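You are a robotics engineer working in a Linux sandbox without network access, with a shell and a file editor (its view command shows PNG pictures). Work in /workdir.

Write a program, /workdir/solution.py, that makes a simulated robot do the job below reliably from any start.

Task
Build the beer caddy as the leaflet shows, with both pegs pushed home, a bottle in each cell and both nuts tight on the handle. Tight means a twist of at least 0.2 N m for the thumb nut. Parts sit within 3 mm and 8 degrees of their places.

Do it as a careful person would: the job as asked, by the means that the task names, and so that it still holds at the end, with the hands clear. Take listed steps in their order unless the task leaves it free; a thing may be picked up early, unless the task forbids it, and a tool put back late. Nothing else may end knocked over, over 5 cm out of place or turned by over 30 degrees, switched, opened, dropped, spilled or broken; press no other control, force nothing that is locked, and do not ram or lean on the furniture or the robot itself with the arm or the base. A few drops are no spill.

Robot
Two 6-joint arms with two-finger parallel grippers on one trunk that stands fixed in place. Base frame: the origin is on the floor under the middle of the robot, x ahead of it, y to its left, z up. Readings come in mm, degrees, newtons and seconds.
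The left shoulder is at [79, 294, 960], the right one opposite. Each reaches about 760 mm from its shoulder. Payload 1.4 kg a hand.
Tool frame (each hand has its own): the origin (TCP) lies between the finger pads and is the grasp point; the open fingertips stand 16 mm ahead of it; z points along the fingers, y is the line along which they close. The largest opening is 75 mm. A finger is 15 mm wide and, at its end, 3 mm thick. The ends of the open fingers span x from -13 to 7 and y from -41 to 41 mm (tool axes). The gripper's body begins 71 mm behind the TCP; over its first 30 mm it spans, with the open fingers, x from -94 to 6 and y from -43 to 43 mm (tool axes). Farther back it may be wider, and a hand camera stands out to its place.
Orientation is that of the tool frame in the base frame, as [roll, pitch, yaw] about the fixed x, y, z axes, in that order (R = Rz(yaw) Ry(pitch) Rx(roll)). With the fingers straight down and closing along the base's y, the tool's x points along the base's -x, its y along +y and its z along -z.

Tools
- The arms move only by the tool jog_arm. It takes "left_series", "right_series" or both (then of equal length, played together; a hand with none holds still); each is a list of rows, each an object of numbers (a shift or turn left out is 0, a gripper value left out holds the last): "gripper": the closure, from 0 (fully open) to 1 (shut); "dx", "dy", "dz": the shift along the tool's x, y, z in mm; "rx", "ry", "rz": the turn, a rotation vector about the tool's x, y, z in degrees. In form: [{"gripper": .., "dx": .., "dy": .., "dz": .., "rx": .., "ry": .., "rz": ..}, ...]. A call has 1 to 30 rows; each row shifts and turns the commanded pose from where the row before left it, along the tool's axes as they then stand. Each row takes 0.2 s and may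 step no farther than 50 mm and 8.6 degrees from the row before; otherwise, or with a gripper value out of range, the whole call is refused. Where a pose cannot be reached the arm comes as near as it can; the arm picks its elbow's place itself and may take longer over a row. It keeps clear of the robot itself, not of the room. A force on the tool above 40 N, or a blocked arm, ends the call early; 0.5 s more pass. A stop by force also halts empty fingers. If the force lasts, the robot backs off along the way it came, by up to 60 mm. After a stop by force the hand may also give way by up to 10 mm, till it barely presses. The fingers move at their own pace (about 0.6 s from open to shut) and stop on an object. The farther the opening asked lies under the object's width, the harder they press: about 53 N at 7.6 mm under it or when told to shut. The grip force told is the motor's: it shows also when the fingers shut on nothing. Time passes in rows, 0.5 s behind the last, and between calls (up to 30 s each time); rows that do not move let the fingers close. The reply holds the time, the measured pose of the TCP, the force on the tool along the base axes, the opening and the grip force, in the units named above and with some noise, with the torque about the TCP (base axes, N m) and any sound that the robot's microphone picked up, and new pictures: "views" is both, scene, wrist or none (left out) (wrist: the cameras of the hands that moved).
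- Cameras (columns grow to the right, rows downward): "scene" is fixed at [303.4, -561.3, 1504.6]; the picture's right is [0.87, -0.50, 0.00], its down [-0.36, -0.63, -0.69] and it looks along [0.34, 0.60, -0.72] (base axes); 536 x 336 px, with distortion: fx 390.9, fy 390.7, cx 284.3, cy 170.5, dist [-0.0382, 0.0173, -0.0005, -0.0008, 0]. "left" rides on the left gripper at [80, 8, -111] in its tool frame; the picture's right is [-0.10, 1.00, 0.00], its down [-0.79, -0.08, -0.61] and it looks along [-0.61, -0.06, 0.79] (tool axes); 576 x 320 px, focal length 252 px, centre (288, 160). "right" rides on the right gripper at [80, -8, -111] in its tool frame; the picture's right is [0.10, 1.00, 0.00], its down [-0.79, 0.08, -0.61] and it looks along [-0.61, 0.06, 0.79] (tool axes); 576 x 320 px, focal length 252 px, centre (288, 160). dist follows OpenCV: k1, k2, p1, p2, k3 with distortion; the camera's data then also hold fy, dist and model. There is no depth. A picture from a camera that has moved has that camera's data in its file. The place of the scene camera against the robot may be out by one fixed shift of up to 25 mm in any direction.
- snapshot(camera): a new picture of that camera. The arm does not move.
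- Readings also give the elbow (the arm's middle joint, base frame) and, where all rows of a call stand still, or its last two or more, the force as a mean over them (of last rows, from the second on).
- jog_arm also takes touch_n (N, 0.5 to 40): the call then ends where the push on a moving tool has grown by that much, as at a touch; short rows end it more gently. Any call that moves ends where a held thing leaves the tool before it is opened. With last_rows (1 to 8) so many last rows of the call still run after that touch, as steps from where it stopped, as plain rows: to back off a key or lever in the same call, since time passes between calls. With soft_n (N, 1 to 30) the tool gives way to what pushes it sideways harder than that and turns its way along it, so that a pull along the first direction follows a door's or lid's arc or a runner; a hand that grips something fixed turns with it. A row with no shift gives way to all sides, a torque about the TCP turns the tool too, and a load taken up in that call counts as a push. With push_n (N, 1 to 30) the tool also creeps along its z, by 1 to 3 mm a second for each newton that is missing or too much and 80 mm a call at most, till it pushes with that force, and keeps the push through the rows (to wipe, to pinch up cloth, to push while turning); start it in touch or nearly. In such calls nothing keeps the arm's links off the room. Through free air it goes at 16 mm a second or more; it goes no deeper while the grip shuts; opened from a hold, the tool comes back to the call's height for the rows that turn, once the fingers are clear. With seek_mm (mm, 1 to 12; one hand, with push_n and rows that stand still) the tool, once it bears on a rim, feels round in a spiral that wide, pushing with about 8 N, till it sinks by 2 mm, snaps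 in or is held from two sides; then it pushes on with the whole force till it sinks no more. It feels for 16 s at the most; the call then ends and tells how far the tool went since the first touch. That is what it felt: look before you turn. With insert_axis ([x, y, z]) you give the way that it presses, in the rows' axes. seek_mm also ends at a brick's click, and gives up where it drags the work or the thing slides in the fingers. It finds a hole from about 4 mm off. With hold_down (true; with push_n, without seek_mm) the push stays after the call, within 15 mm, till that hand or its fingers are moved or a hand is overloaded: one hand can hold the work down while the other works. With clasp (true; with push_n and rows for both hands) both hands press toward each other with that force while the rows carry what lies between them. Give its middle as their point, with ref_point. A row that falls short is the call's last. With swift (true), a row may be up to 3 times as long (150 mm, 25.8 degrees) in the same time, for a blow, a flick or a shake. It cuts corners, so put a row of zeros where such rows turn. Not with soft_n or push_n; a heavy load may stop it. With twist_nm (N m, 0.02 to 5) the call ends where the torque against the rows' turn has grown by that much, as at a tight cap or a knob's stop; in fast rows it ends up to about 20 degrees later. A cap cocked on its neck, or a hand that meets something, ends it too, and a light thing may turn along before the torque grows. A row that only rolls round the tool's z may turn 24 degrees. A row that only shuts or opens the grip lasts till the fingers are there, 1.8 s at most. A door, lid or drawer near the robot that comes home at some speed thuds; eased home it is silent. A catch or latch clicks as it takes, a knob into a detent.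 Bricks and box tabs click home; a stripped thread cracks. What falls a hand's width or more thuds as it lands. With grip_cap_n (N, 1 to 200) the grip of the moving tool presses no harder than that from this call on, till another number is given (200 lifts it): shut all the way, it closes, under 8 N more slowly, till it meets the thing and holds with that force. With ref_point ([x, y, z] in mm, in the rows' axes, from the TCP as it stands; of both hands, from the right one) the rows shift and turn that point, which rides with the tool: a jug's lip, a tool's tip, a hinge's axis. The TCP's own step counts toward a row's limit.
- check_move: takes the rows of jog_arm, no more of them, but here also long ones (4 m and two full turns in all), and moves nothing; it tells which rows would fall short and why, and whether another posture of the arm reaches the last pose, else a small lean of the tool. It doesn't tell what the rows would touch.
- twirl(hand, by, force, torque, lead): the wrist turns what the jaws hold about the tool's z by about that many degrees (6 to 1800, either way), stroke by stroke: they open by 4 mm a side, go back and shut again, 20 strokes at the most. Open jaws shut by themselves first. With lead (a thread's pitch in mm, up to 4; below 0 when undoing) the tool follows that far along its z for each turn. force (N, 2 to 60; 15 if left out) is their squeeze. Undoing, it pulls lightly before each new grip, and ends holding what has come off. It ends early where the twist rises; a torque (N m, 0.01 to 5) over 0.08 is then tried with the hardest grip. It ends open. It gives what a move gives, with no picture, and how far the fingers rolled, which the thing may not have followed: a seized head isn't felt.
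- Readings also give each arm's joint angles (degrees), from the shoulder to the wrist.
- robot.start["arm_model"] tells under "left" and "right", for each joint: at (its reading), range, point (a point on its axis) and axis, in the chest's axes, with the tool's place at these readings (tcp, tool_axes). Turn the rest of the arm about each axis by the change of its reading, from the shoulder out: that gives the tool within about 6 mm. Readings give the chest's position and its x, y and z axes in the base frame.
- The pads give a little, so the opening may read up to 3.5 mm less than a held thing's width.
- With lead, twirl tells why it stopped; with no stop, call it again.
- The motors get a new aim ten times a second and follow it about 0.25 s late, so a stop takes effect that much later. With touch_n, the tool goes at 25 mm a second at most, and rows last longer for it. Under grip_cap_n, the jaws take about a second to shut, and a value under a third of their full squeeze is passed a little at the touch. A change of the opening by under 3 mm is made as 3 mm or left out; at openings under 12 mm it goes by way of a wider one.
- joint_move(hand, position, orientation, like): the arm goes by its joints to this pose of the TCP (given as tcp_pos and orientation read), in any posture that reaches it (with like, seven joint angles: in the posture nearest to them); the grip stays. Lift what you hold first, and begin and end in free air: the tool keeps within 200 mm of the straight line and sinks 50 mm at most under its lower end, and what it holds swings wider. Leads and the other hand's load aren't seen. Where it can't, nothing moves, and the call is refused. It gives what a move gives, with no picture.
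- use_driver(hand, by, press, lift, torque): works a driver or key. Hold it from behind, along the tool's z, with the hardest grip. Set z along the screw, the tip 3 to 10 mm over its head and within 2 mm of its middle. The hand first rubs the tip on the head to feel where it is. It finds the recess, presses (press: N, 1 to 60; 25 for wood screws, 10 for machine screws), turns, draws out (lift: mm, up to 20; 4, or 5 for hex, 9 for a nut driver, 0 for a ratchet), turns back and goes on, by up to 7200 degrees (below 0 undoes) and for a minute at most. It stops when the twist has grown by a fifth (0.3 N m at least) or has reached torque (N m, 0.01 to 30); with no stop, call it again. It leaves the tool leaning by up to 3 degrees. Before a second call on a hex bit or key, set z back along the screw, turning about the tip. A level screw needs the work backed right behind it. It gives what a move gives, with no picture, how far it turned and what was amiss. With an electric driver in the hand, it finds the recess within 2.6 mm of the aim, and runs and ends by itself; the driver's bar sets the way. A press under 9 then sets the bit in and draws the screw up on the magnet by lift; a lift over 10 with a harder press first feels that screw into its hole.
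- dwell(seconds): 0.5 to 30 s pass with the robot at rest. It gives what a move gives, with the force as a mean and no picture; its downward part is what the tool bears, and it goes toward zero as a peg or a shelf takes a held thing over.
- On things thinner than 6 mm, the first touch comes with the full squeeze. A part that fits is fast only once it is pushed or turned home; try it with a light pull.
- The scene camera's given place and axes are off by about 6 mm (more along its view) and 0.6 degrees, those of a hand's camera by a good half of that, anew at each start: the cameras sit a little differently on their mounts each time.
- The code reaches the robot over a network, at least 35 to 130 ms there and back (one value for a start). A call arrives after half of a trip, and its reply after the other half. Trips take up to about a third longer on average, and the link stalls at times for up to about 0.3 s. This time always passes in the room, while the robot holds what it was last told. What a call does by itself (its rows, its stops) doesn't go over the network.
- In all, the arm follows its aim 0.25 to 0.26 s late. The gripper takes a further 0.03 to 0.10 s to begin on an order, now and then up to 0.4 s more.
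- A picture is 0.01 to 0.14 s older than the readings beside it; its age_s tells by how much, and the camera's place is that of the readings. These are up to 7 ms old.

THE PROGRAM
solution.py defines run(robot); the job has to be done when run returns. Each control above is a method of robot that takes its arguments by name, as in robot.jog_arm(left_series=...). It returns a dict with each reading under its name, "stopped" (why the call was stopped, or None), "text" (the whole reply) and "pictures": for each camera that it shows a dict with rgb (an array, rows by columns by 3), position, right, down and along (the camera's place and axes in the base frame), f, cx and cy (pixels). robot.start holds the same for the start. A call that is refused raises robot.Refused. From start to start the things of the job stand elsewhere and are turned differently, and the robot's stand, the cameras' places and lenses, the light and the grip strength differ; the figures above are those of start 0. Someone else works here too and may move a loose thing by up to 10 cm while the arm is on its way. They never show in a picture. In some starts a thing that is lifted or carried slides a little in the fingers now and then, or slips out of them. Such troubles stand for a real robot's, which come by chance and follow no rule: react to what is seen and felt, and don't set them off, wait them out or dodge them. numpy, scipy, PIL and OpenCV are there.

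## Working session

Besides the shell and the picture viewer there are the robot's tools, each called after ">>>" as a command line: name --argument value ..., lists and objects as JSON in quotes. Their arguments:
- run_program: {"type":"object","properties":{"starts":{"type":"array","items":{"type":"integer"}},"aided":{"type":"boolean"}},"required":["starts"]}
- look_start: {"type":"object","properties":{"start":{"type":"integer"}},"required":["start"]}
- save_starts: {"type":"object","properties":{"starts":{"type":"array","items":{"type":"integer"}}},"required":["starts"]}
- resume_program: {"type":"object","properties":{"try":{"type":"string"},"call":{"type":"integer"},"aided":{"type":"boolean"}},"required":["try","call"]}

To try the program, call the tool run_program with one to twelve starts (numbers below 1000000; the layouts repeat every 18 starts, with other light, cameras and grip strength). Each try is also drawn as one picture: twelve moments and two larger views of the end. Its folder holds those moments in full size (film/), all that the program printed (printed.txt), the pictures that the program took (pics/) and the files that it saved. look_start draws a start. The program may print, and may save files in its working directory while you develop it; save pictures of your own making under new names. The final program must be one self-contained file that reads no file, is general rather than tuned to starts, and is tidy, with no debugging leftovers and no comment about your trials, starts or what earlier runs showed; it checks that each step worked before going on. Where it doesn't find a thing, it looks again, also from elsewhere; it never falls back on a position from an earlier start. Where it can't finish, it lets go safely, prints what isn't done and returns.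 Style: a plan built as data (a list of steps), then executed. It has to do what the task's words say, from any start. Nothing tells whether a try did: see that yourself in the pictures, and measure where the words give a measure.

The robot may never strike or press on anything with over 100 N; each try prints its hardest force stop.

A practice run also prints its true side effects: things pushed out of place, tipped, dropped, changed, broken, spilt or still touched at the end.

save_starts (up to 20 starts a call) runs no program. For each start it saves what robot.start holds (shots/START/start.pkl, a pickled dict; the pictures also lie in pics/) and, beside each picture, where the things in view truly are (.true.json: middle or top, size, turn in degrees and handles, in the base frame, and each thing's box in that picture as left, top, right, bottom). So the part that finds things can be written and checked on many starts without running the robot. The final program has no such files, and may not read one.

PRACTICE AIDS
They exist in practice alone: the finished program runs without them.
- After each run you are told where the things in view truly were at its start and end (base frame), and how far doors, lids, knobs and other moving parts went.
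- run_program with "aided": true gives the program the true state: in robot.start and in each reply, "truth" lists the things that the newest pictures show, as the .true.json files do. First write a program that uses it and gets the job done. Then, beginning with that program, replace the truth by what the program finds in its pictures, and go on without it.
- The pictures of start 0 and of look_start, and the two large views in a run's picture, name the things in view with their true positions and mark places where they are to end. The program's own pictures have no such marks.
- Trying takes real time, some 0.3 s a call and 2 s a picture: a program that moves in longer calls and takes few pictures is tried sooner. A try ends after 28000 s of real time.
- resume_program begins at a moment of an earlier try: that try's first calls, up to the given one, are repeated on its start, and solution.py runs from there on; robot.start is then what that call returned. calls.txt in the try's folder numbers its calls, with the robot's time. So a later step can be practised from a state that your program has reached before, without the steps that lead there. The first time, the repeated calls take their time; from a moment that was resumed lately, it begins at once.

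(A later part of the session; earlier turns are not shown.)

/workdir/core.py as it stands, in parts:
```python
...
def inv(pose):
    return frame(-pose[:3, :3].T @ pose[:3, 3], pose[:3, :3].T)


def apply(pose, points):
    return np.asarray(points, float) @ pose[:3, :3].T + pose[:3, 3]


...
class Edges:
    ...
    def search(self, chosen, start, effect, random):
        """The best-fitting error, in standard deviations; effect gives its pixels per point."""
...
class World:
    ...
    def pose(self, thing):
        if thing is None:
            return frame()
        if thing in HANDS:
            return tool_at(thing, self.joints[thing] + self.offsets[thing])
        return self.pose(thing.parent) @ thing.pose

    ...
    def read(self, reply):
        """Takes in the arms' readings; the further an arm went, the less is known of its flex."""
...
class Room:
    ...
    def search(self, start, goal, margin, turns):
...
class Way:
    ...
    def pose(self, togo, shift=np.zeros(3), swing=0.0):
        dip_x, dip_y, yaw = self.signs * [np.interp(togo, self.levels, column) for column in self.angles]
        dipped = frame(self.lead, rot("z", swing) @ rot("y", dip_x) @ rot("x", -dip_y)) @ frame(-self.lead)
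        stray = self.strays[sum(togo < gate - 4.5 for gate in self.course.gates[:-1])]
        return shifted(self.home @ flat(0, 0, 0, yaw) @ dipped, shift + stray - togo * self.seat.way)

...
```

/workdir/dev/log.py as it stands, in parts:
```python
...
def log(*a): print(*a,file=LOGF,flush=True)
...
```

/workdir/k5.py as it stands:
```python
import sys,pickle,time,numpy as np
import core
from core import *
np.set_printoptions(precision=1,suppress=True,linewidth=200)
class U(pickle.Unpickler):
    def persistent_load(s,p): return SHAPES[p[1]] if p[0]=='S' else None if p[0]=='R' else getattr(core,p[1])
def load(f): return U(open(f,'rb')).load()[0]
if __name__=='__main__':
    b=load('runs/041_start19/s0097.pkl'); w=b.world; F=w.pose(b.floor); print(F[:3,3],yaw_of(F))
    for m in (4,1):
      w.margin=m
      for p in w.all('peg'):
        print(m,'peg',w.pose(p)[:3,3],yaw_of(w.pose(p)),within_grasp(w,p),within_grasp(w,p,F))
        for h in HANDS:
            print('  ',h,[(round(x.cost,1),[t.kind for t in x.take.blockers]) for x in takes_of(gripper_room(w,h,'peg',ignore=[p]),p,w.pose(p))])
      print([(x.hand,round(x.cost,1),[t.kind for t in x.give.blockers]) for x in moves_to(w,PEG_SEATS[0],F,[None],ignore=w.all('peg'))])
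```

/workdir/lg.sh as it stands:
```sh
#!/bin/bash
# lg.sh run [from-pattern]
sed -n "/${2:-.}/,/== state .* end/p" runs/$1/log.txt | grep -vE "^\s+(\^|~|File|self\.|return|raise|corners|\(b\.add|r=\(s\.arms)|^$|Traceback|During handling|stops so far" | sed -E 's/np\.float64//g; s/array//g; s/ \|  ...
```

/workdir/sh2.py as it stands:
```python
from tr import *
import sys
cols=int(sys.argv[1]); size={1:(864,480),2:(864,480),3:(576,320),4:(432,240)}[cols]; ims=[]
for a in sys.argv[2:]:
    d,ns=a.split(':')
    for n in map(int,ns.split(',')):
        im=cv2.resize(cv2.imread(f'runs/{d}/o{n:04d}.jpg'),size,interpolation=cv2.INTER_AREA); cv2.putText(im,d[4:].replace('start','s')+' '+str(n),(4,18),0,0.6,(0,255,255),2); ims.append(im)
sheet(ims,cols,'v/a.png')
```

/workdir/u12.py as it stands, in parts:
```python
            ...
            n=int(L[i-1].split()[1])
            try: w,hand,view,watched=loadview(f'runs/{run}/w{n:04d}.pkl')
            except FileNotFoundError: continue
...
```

View /workdir/v/a.png

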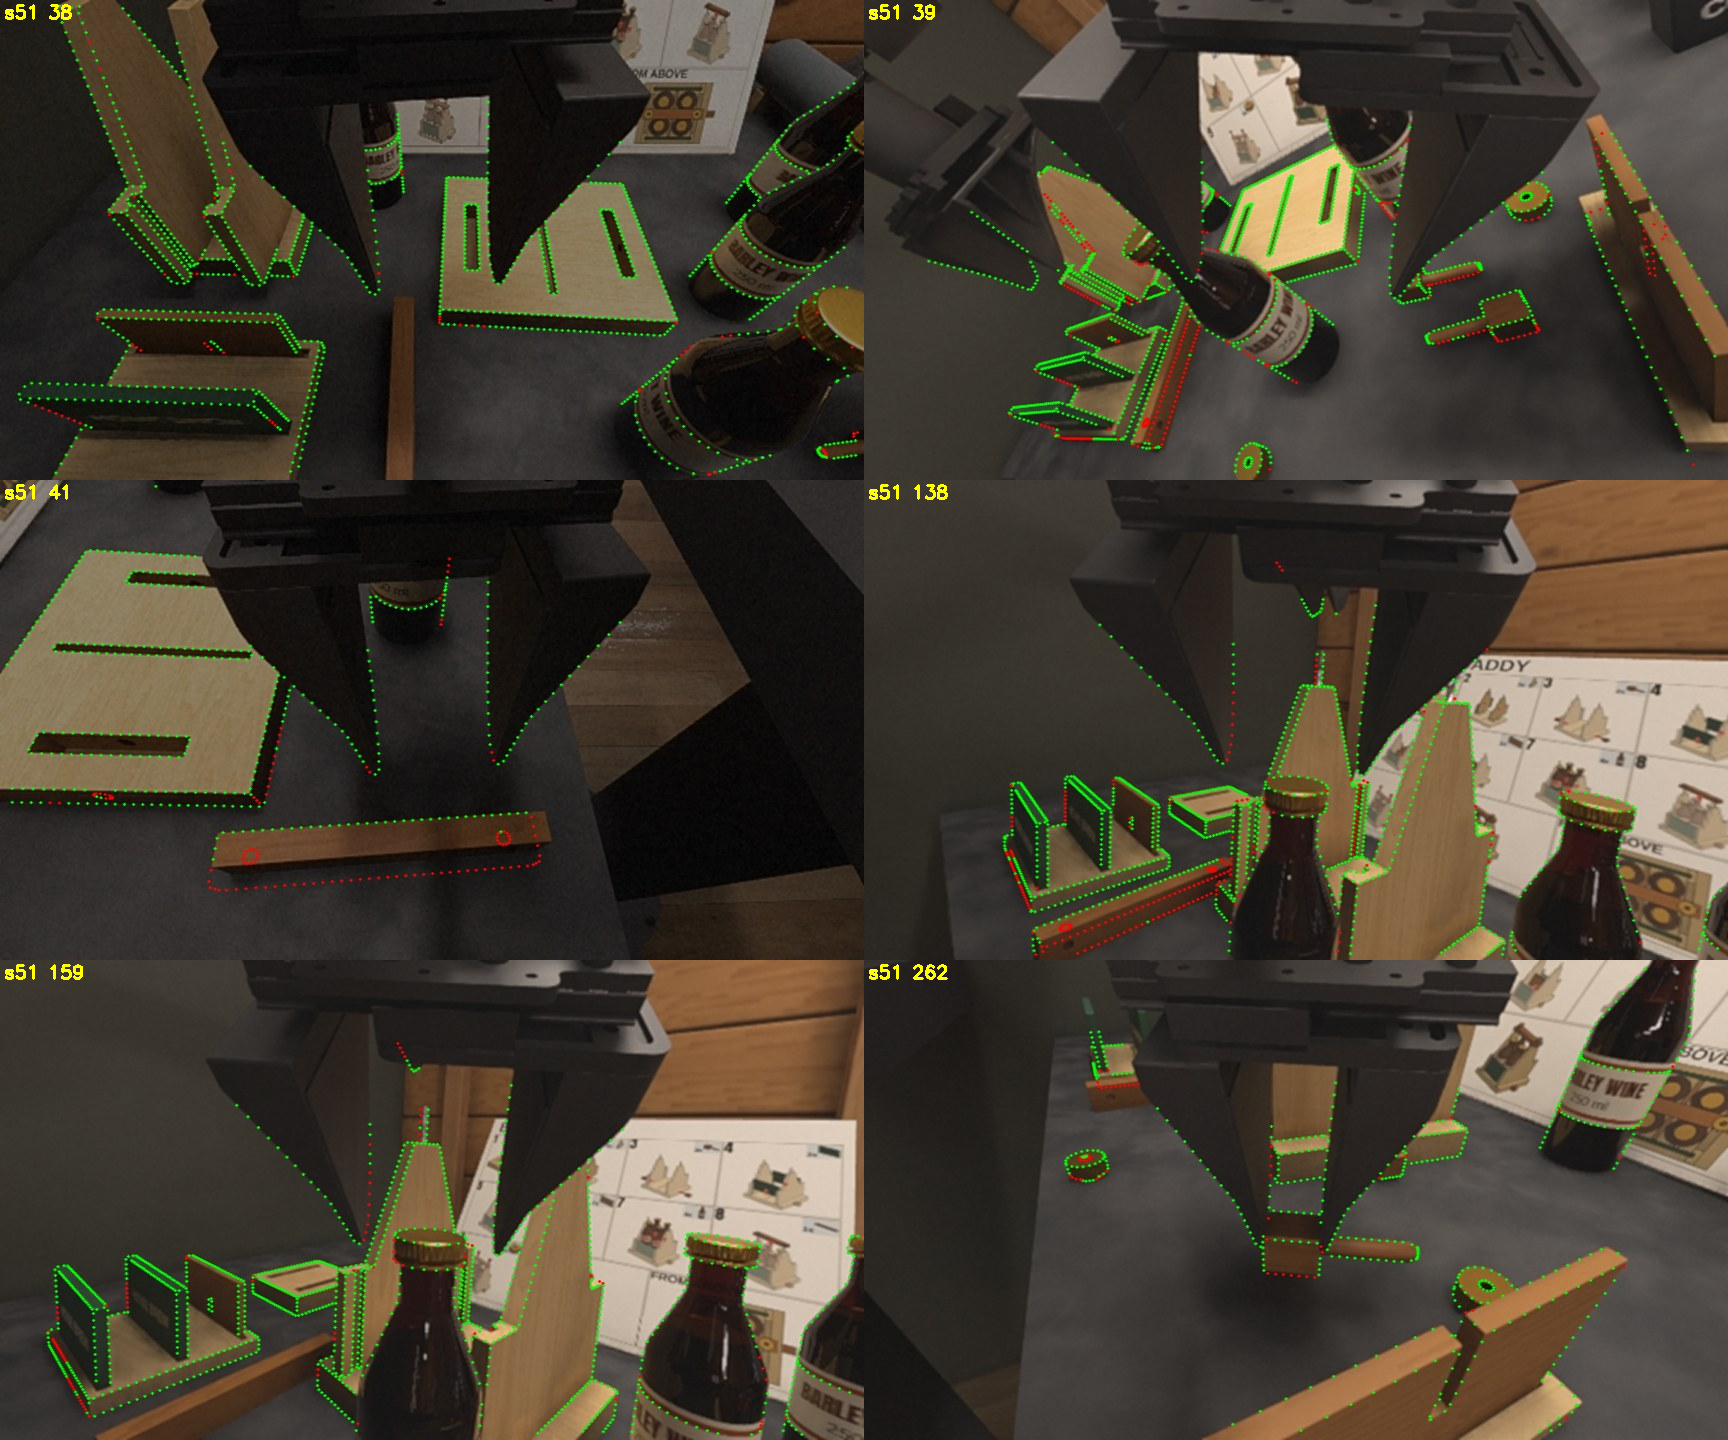

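```bash
cd /workdir && cat > c10.py <<'E'
import glob,re
n=0
for f in sorted(glob.glob('runs/0[34]*/log.txt')):
    L=open(f).read().split('\n'); last=None; out=[]; g=0
    for l in L:
        m=re.match(r"\[(\d+) \S+\] grasp \('(\w+)', '([\w ]+)', array\(\[([^\]]*)\]",l)
        if m: last=m.groups(); g+=1
        if 'STOP' in l and 'left the tool' in l:
            p=re.search(r"\('%s', [\d.]+, [\d.]+, \[([^\]]*)\]"%last[1][0],l)
            out.append((g,last[2],l.split()[1],re.sub(' +','',last[3]),p and p.group(1)))
        if 'TROUBLE' in l and 'slipped' in l: out.append((g,last[2],'look'))
    if g>8: n+=1
    if out: print(f.split('/')[1],g,out)
print(n)
E
python c10.py
```

```text
032_start1 31 [(14, 'bottle', '311', '403.,-113.,740.', None), (31, 'nut', '1280', '601.,422.,741.', None)]
032_start5 30 [(5, 'bottle', '106', '449.,-121.,740.', None), (7, 'peg', '139', '302.,-183.,749.', None), (25, 'bottle', '781', '568.,-8.,740.', None)]
034_start12 29 [(23, 'bottle', '638', '598.,117.,740.', None), (28, 'nut', '791', '329.,-68.,740.', None), (29, 'nut', '1243', '325.,-74.,740.', None), (29, 'nut', '1257', '325.,-74.,740.', None)]
034_start14 25 [(25, 'nut', '963', '561.,-262.,740.', None), (25, 'nut', '976', '561.,-262.,740.', None), (25, 'nut', '989', '561.,-262.,740.', None), (25, 'nut', '1002', '561.,-262.,740.', None), (25, 'nut', '1016', '561.,-262.,740.', None), (25, 'nut', '1031', '561.,-262.,740.', None), (25, 'nut', '1044', '561.,-262.,740.', None), (25, 'nut', '1058', '561.,-262.,740.', None)]
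034_start15 25 [(25, 'nut', '1047', '433.,-281.,740.', None), (25, 'nut', '1135', '433.,-281.,740.', None), (25, 'nut', '1151', '433.,-281.,740.', None), (25, 'nut', '1177', '433.,-281.,740.', None), (25, 'nut', '1192', '433.,-281.,740.', None)]
034_start17 27 [(27, 'nut', '1072', '431.,-162.,740.', None), (27, 'nut', '1088', '431.,-162.,740.', None), (27, 'nut', '1103', '431.,-162.,740.', None), (27, 'nut', '1117', '431.,-162.,740.', None), (27, 'nut', '1132', '431.,-162.,740.', None), (27, 'nut', '1148', '431.,-162.,740.', None), (27, 'nut', '1164', '431.,-162.,740.', None), (27, 'nut', '1179', '431.,-162.,740.', None)]
034_start9 25 [(25, 'nut', '873', '632.,401.,740.', None), (25, 'nut', '928', '632.,401.,740.', None), (25, 'nut', '929', '632.,401.,740.', None), (25, 'nut', '965', '632.,401.,740.', None), (25, 'nut', '981', '632.,401.,740.', None), (25, 'nut', '1087', '632.,401.,740.', None), (25, 'nut', '1162', '632.,401.,740.', None), (25, 'nut', '1224', '632.,401.,740.', None), (25, 'nut', '1239', '632.,401.,740.', None), (25, 'nut', '1255', '632.,401.,740.', None)]Traceback (most recent call last):
  File "/workdir/c10.py", line 9, in <module>
    p=re.search(r"\('%s', [\d.]+, [\d.]+, \[([^\]]*)\]"%last[1][0],l)
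                                                        ~~~~^^^
TypeError: 'NoneType' object is not subscriptable
```

```bash
cd /workdir && W=150 ./lg.sh 048_start63 "step 3 True" | grep -vE "^ (move)" | awk '/press/{c++; if(c%4)next} {print}' | head -100
```

```text
== state 143 t=256.1 step 3 True
 look 144 left 0.1s end bo:0.84/100
 look 145 right 0.1s end bo:0.80/69
 sits end board [ 0.84 100.47 0.8 68.51] [-0.23 0.06 0.01] [ 0.09 -0.03 -0.07]
[145 256s] grasp ('right', 'peg', ([409., -76., 749.]), (3.6))
[145 256s] rest left
 look 147 left 0.1s 
 look 149 right 0.2s peg:0.64/48 bottle:0.22/7
 look 151 right 0.1s end bo:0.56/5 peg:0.65/54
 look 157 right 0.1s end bo:0.56/16 peg:0.13/57 bottle:0.45/11
[157 273s] set_down (([ 483., -313., 747.]), 9)
 look 160 right 0.1s peg:0.68/43
 look 166 right 0.1s peg:0.71/54
[166 289s] grasp ('right', 'bottle', ([ 605., -193., 740.]), (2.1))
 look 168 right 0.1s bottle:0.82/51
 look 170 right 0.1s bottle:0.85/47
 look 174 right 0.1s bottle:0.72/48
[174 306s] set_down (([ 682., -158., 739.]), 22)
 look 176 right 0.1s bottle:0.69/48
 look 182 right 0.1s bottle:0.82/52
[182 315s] grasp ('right', 'peg', ([ 482., -311., 747.]), (2.2))
 look 184 right 0.1s peg:0.88/27
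 look 186 right 0.1s peg:0.83/22
 look 190 right 0.1s peg:0.80/27
[190 327s] fit ('right', 'peg')
 before watch togo 58.6 off [ 0. -6.9 4.9] turn [-1. -0.1 -0. ] sd [1.5 2.19 2.88 2.08 0.45 0.49]
 look 193 right 0.2s peg:0.84/25
 look 195 left 0.1s peg:0.08/32 peg:0.43/15
 look 197 left 0.1s peg:0.26/37
 look 199 left 0.1s peg:0.65/37
 look 201 left 0.1s peg:0.49/29
 after watch togo 67.8 off [ 0. -13.1 -1.9] turn [-1.8 0.6 -0.1] sd [0.48 0.23 0.26 0.36 0.42 0.42]
 look 203 left 0.1s peg:0.51/26
 look 205 left 0.1s peg:0.48/23 bottle:0.40/5 peg:0.59/12
 lead_in [1 1 1] left togo 42.3 off [0. 0.5 1.2] turn [ 0.3 0.2 -0.1] sd [0.65 0.42 0.39 0.32 0.42 0.41]
 look 211 left 0.1s peg:0.51/24 bottle:0.30/6 peg:0.53/12
 look 213 left 0.2s end bo:0.41/65 end bo:0.29/66 peg:0.54/26 peg:0.56/11
 press 214 rows 22 goal 40.8 f 1.9 -> togo 35.7 off [0. 0.9 6. ] turn [ 0. -1. 0.4] F [ 4.5 -1.1 -0.7]
 look 215 left 0.2s peg:0.62/26 bottle:0.43/13
 look 217 left 0.2s peg:0.67/22
 press 220 rows 4 goal 14.9 f 0.5 -> togo 18.8 off [ 0. -3.9 8.8] turn [ 0.2 -0.5 -0.8] F [-1.7 -5. 4.8]
 look 222 left 0.1s peg:0.52/18
 look 224 left 0.1s peg:0.61/16
 look 226 left 0.1s peg:0.62/18
 press 227 rows 22 goal 18.8 f 2.2 -> togo 13.3 off [ 0. -6.9 11.2] turn [-1.8 -1.2 0.2] F [ 1.1 -1.6 0.1]
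 look 228 left 0.1s peg:0.60/18 bottle:0.43/5
 look 230 left 0.2s peg:0.56/17 bottle:0.55/5 bottle:0.60/8
 look 231 left 0.1s peg:0.59/17 bottle:0.54/5
 before watch togo 20.3 off [ 0. -5.8 11.7] turn [-1.2 -1.5 0.7] sd [0.92 1.65 2.32 2.15 0.45 0.42]
 look 232 right 0.2s peg:0.42/27
 look 234 left 0.2s peg:0.18/18
 look 236 left 0.1s peg:0.65/22
 look 238 left 0.1s peg:0.56/28
 look 240 left 0.1s peg:0.58/17
 after watch togo 17.8 off [ 0. 1.8 14.4] turn [-0. -2. 0.2] sd [0.36 0.16 0.23 0.35 0.41 0.35]
 look 242 left 0.1s peg:0.59/24
 look 244 left 0.1s peg:0.62/25
 lead_in [1 1 1] left togo 34.9 off [ 0. -0.3 9.7] turn [-0.1 -1.6 0.5] sd [0.63 0.37 0.52 0.55 0.43 0.35]
 press 250 rows 5 goal 14.0 f 0.5 -> togo 15.3 off [ 0. -5.1 11.1] turn [-0.8 -1.1 -0.2] F [-2.9 -1.3 5. ]
 look 253 left 0.1s peg:0.47/17
 look 255 left 0.1s peg:0.48/15
 press 256 rows 22 goal 10.9 f 1.9 -> togo 12.1 off [ 0. -8.1 14.4] turn [-1.3 -1. -0.6] F [ 2.5 -3.8 4.6]
 look 257 left 0.1s peg:0.48/16
 look 259 left 0.1s peg:0.54/15
 look 262 left 0.1s peg:0.52/15
 press 263 rows 22 goal 4.3 f 1.6 -> togo 5.9 off [ 0. -9.5 15.3] turn [-1.4 -1.1 -0.8] F [ 2.8 -1.7 3.2]
 look 264 left 0.1s peg:0.58/15
 look 266 left 0.1s peg:0.53/15
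 look 268 left 0.1s peg:0.56/16
 look 270 left 0.1s peg:0.57/14
 look 271 left 0.1s peg:0.53/15
 before watch togo 5.9 off [ 0. -7.4 15.4] turn [-2.5 -1.4 -1.3] sd [1.14 1.62 2.77 2.28 0.46 0.45]
 look 272 right 0.1s peg:0.54/21
 look 274 left 0.2s peg:0.75/47
 look 276 left 0.1s peg:0.63/25
 look 278 left 0.1s peg:0.67/24
 after watch togo 18.1 off [ 0. -6.7 15.3] turn [-2.4 -3.3 -1.1] sd [0.26 0.12 0.22 0.29 0.45 0.32]
 look 280 left 0.1s peg:0.59/32
 look 282 left 0.1s peg:0.56/31
 lead_in [1 1 1] left togo 33.2 off [ 0. -2.2 10.2] turn [-0.8 -2.4 0.6] sd [0.66 0.43 0.93 0.73 0.46 0.33]
 press 286 rows 4 goal 29.2 f 0.5 -> togo 28.9 off [ 0. -1.1 8.8] turn [ 0.6 -2.1 -0.2] F [-2.7 -0.9 5.6]
 look 289 left 0.1s peg:0.64/28
 look 291 left 0.1s peg:0.67/29
 press 292 rows 5 goal 17.8 f 0.5 -> togo 24.2 off [ 0. -4.6 13. ] turn [ 0. -0.9 -1. ] F [ 0.6 -2.9 9.3]
 look 294 left 0.1s peg:0.71/30
 look 296 left 0.1s peg:0.63/27
 press 298 rows 22 goal 17.9 f 1.3 -> togo 17.6 off [ 0. -5.1 14.3] turn [-1.3 -1.1 -0.1] F [ 1.8 -1.9 5.3]
 look 299 left 0.1s peg:0.64/25
 look 301 left 0.1s peg:0.66/23
 look 303 left 0.1s peg:0.61/25
 look 305 left 0.1s peg:0.63/25
 press 306 rows 22 goal 16.3 f 2.5 -> togo 16.9 off [ 0. -8.5 13.9] turn [-1.7 -0.9 -0.2] F [ 2.7 -2.5 4.7]
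 look 307 left 0.1s peg:0.69/21
 look 308 left 0.1s peg:0.72/19
TROUBLE 4 Changed('the peg does not go into its place') add>bring>fit
== state 308 t=565.9 trouble 4
recover peg False
 look 310 left 0.1s peg:0.64/20
 look 312 right 0.1s peg:0.45/29 nut:0.41/6
[312 569s] fit ('right', 'peg')
```

```bash
cd /workdir && python sh2.py 2 048_start63:186,190,195,199,205,211,222,257; cat > c10.py <<'E'
import glob,re
n=0
for f in sorted(glob.glob('runs/0[34]*/log.txt')):
    L=open(f).read().split('\n'); last=None; out=[]; g=0; mode=''
    for l in L:
        m=re.match(r"\[(\d+) \S+\] grasp \('(\w+)', '([\w ]+)', array\(\[([^\]]*)\]",l)
        if m: last=m.groups(); g+=1
        if l.startswith('TROUBLE') and ('left the tool' in l or 'slipped' in l) and last and 'tighten' not in l:
            out.append((g,last[2],'lift' if '>take>' in l else l.split(' ')[-1][-45:]))
    if g>8: n+=1
    if out: print(f.split('/')[1],g,out)
print(n)
E
python c10.py
```

```text
032_start1 31 [(14, 'bottle', 'lift')]
032_start5 30 [(5, 'bottle', 'lift'), (7, 'peg', '>add>fit>reach>travel>follow>follow>send>send'), (25, 'bottle', 'lift')]
034_start12 29 [(23, 'bottle', 'lift'), (28, 'nut', 'lift')]
039_start29 2 [(2, 'end board', 'lift')]
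039_start33 34 [(28, 'bottle', 'lift')]
040_start32 21 [(1, 'handle', 'lift')]
041_start31 21 [(14, 'forked divider', 'lift')]
042_start19 24 [(3, 'end board', 'lift')]
042_start40 32 [(8, 'bottle', 'set_down>reach>travel>follow>follow>send>send'), (24, 'handle', 'lift'), (27, 'nut', 'lift')]
043_start37 31 [(1, 'bottle', 'lift')]
043_start60 30 [(22, 'bottle', 'make_room>rest>travel>follow>follow>send>send')]
048_start51 26 [(1, 'handle', 'set_down>reach>travel>follow>follow>send>send'), (6, 'bottle', 'lift')]
048_start516 29 [(13, 'nut', 'set_down>reach>travel>follow>follow>send>send')]
048_start528 30 [(9, 'bottle', 'lift'), (28, 'nut', 'ring>fit>reach>travel>follow>follow>send>send'), (29, 'nut', 'lift')]
048_start56 25 [(5, 'peg', 'set_down>reach>travel>follow>follow>send>send')]
70
```

View /workdir/v/a.png

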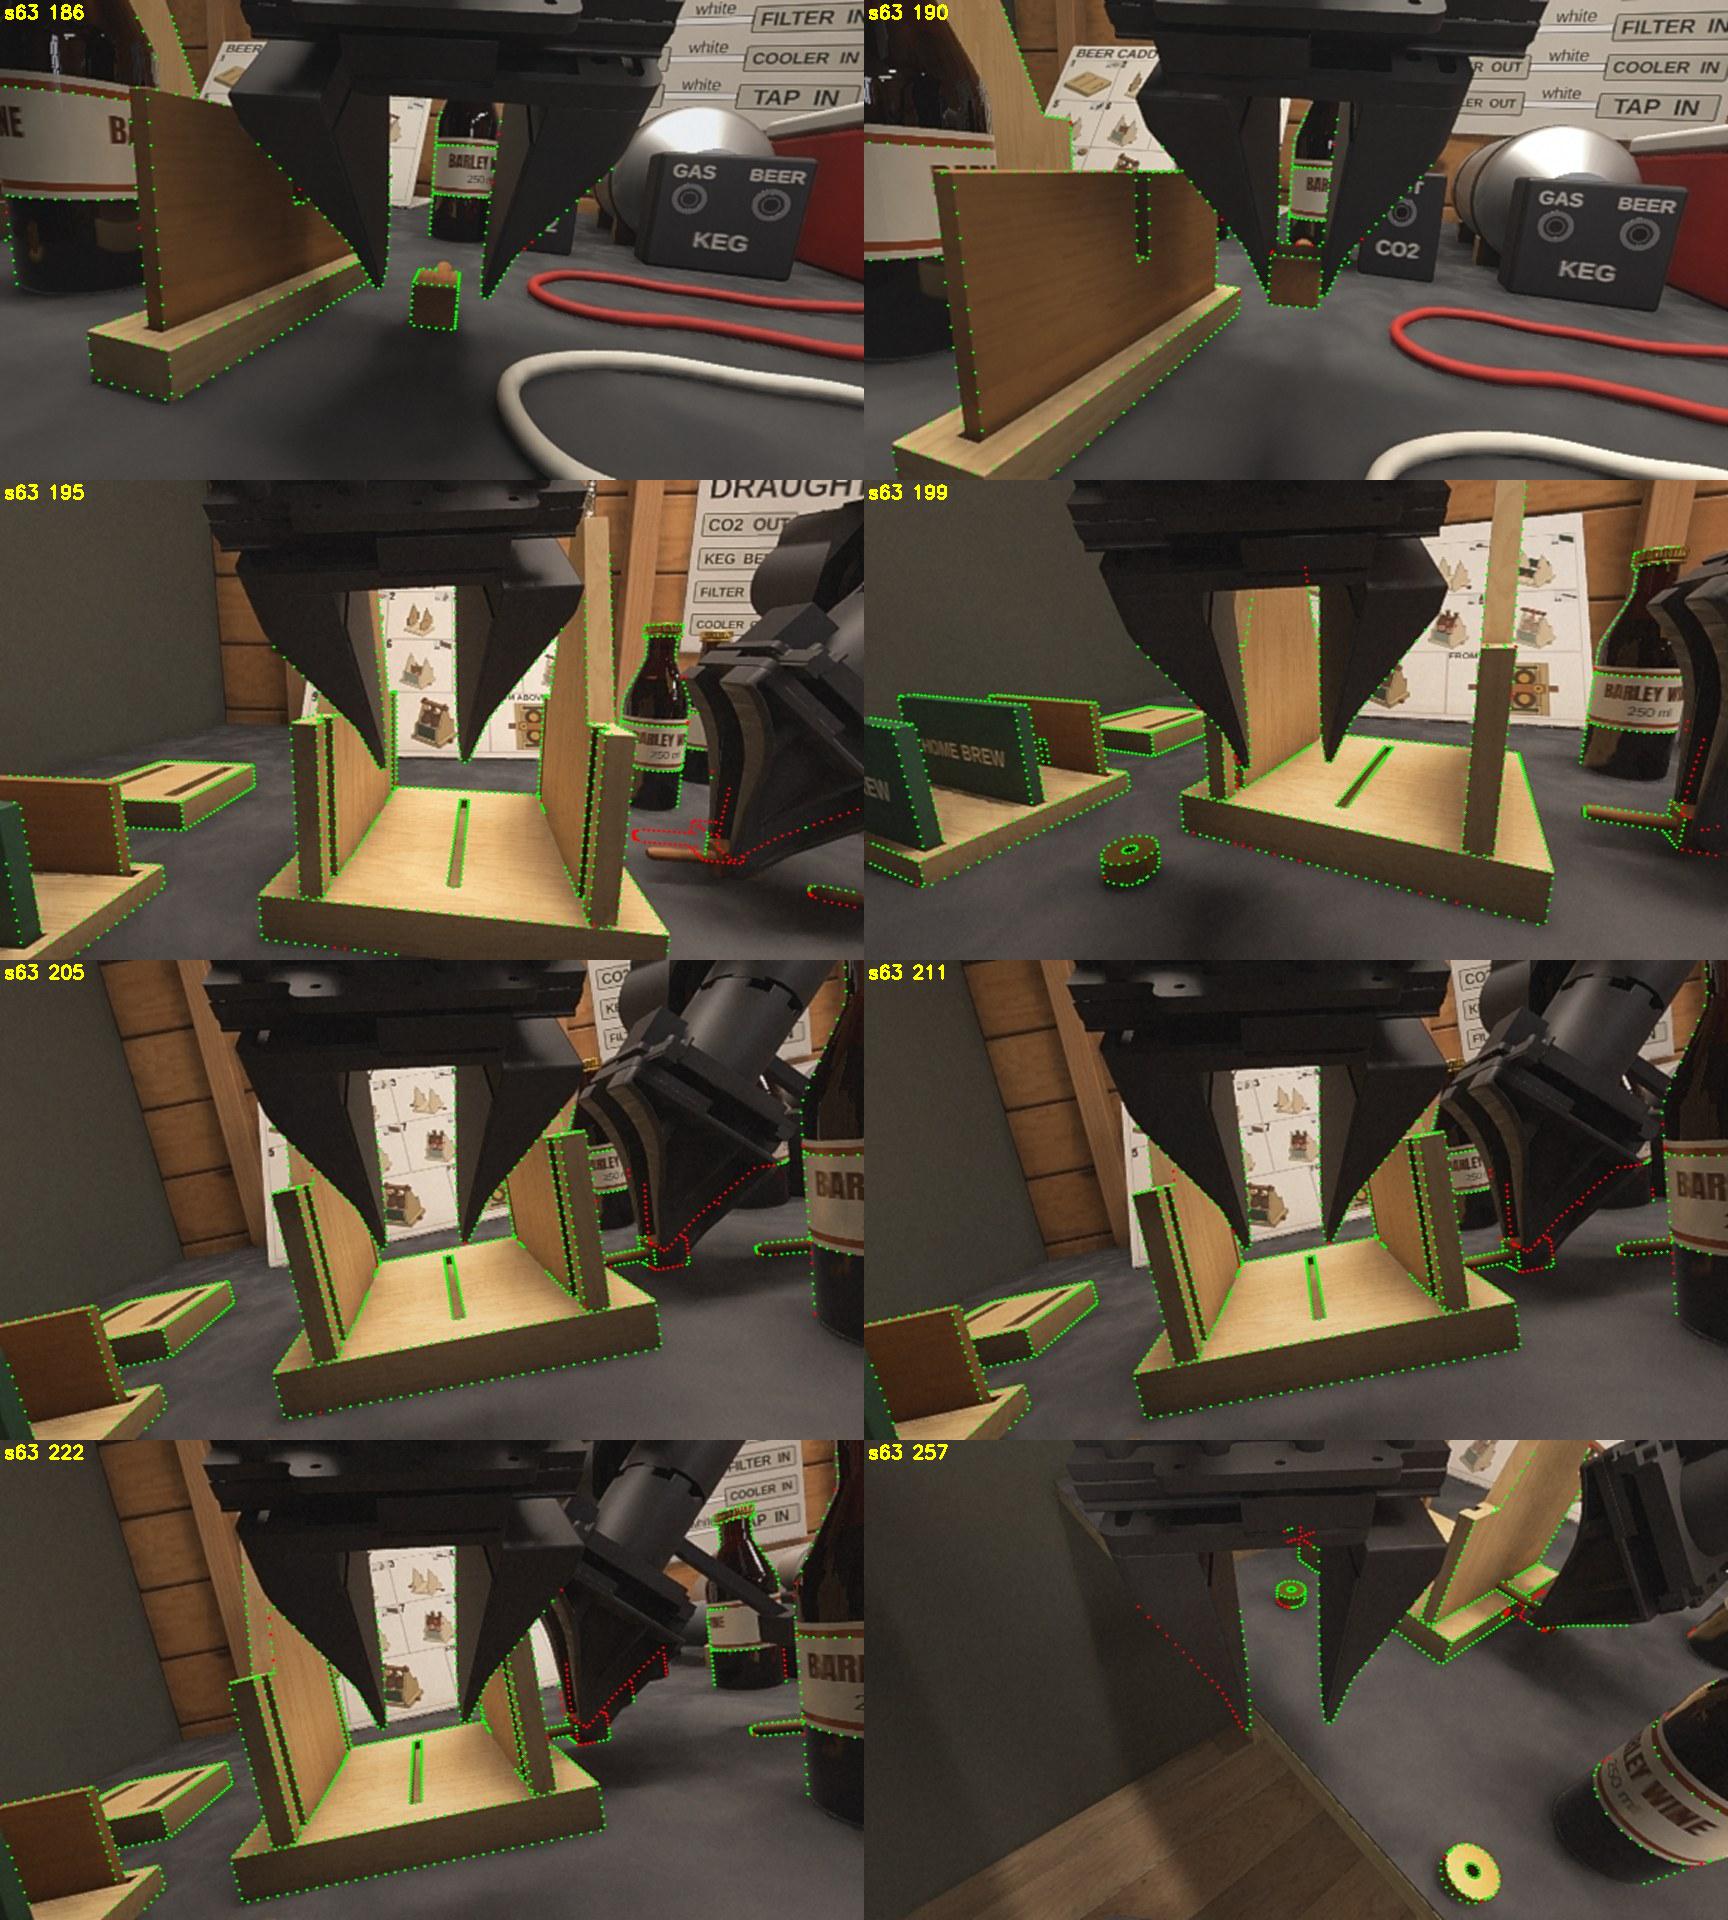

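```bash
cd /workdir && cat > c11.py <<'E'
import sys,cv2,numpy as np
from k5 import *
run=sys.argv[1]; kind=sys.argv[2]; ims=[]
for n in map(int,sys.argv[3].split(',')):
    w,hand,rgb,f,watched=U(open(f'runs/{run}/w{n:04d}.pkl','rb')).load()
    t=watched[0] if watched else [x for x in w.things if x.kind==kind and x.parent is not None][0]
    p=apply(inv(w.pose(w.camera[hand])),w.pose(t)[:3,3]); u,v=288+252*p[0]/p[2],160+252*p[1]/p[2]
    M=np.float32([[-4,0,240+4*u],[0,-4,180+4*v]])
    a=cv2.warpAffine((255*(rgb[:,:,::-1]/255.)**0.6).astype(np.uint8),M,(480,360),flags=cv2.INTER_CUBIC)
    cv2.putText(a,str(n),(4,18),0,0.6,(0,255,255),2); ims.append(a)
while len(ims)%3: ims.append(ims[0]*0)
cv2.imwrite('v/a.png',np.vstack([np.hstack(ims[i:i+3]) for i in range(0,len(ims),3)]))
E
python c11.py 048_start63 peg 199,205,213,215,222,230,236,257,274; W=150 ./lg.sh 048_start63 "190 327s" | sed -n '1,/look 230/p' | grep -E "press|move"; sed -n '/^def peg_shape/,/^$/p' src/p2_shapes.py; grep -n '"peg"' src/p2_shapes.py
```

```text
 move 192 right rows 38 err [ 6.6 -0.9 4.6] [ 0.2 -0.8 -0.1] F [1.6 0.9 0.6] w 17.0
 press 209 rows 4 goal 38.3 f 0.5 -> togo 41.7 off [ 0. 0.6 -2.1] turn [ 0.4 0.3 -0.5] F [-2. -2.3 1.1]
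 press 210 rows 22 goal 39.7 f 1.3 -> togo 40.6 off [0. 1. 1.6] turn [ 0.2 0.4 -0.2] F [ 3. -1.6 -0.8]
 press 212 rows 22 goal 40.5 f 1.6 -> togo 39.3 off [0. 0.4 2.3] turn [0.1 0.1 0.1] F [ 1.1 -0.6 -0.9]
 press 214 rows 22 goal 40.8 f 1.9 -> togo 35.7 off [0. 0.9 6. ] turn [ 0. -1. 0.4] F [ 4.5 -1.1 -0.7]
 press 216 rows 22 goal 40.8 f 2.2 -> togo 29.7 off [ 0. -1.4 10.4] turn [-0.5 -2. 1. ] F [ 1.9 0.1 -0.2]
 press 218 rows 5 goal 30.4 f 0.5 -> togo 24.8 off [ 0. -4.4 9.5] turn [-1. -1.4 0.2] F [-1.4 -1.5 2.2]
 press 219 rows 6 goal 14.0 f 0.5 -> togo 18.9 off [ 0. -3.5 8.8] turn [ 0.2 -0.6 -0.9] F [-2.7 -4.2 3. ]
 press 220 rows 4 goal 14.9 f 0.5 -> togo 18.8 off [ 0. -3.9 8.8] turn [ 0.2 -0.5 -0.8] F [-1.7 -5. 4.8]
 press 221 rows 22 goal 16.8 f 1.3 -> togo 19.0 off [ 0. -4.7 10.7] turn [-0.3 -0.2 -0.5] F [ 2.1 -2.4 1.4]
 press 223 rows 22 goal 18.9 f 1.6 -> togo 20.1 off [ 0. -5. 11.6] turn [-0.5 -0.8 -0.4] F [ 2.7 -2.4 1.6]
 press 225 rows 22 goal 18.8 f 1.9 -> togo 15.7 off [ 0. -8.3 12.1] turn [-1.8 -0.8 -0.3] F [ 3. -0.8 1.6]
 press 227 rows 22 goal 18.8 f 2.2 -> togo 13.3 off [ 0. -6.9 11.2] turn [-1.8 -1.2 0.2] F [ 1.1 -1.6 0.1]
 press 229 rows 22 goal 18.5 f 2.5 -> togo 10.8 off [ 0. -4.8 11.8] turn [-1.2 -1.5 0.3] F [ 2.3 -3.5 1.6]
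183:    "peg": Shape(3).box((-30, -8), span(18), span(18), BROWN).turned(
```

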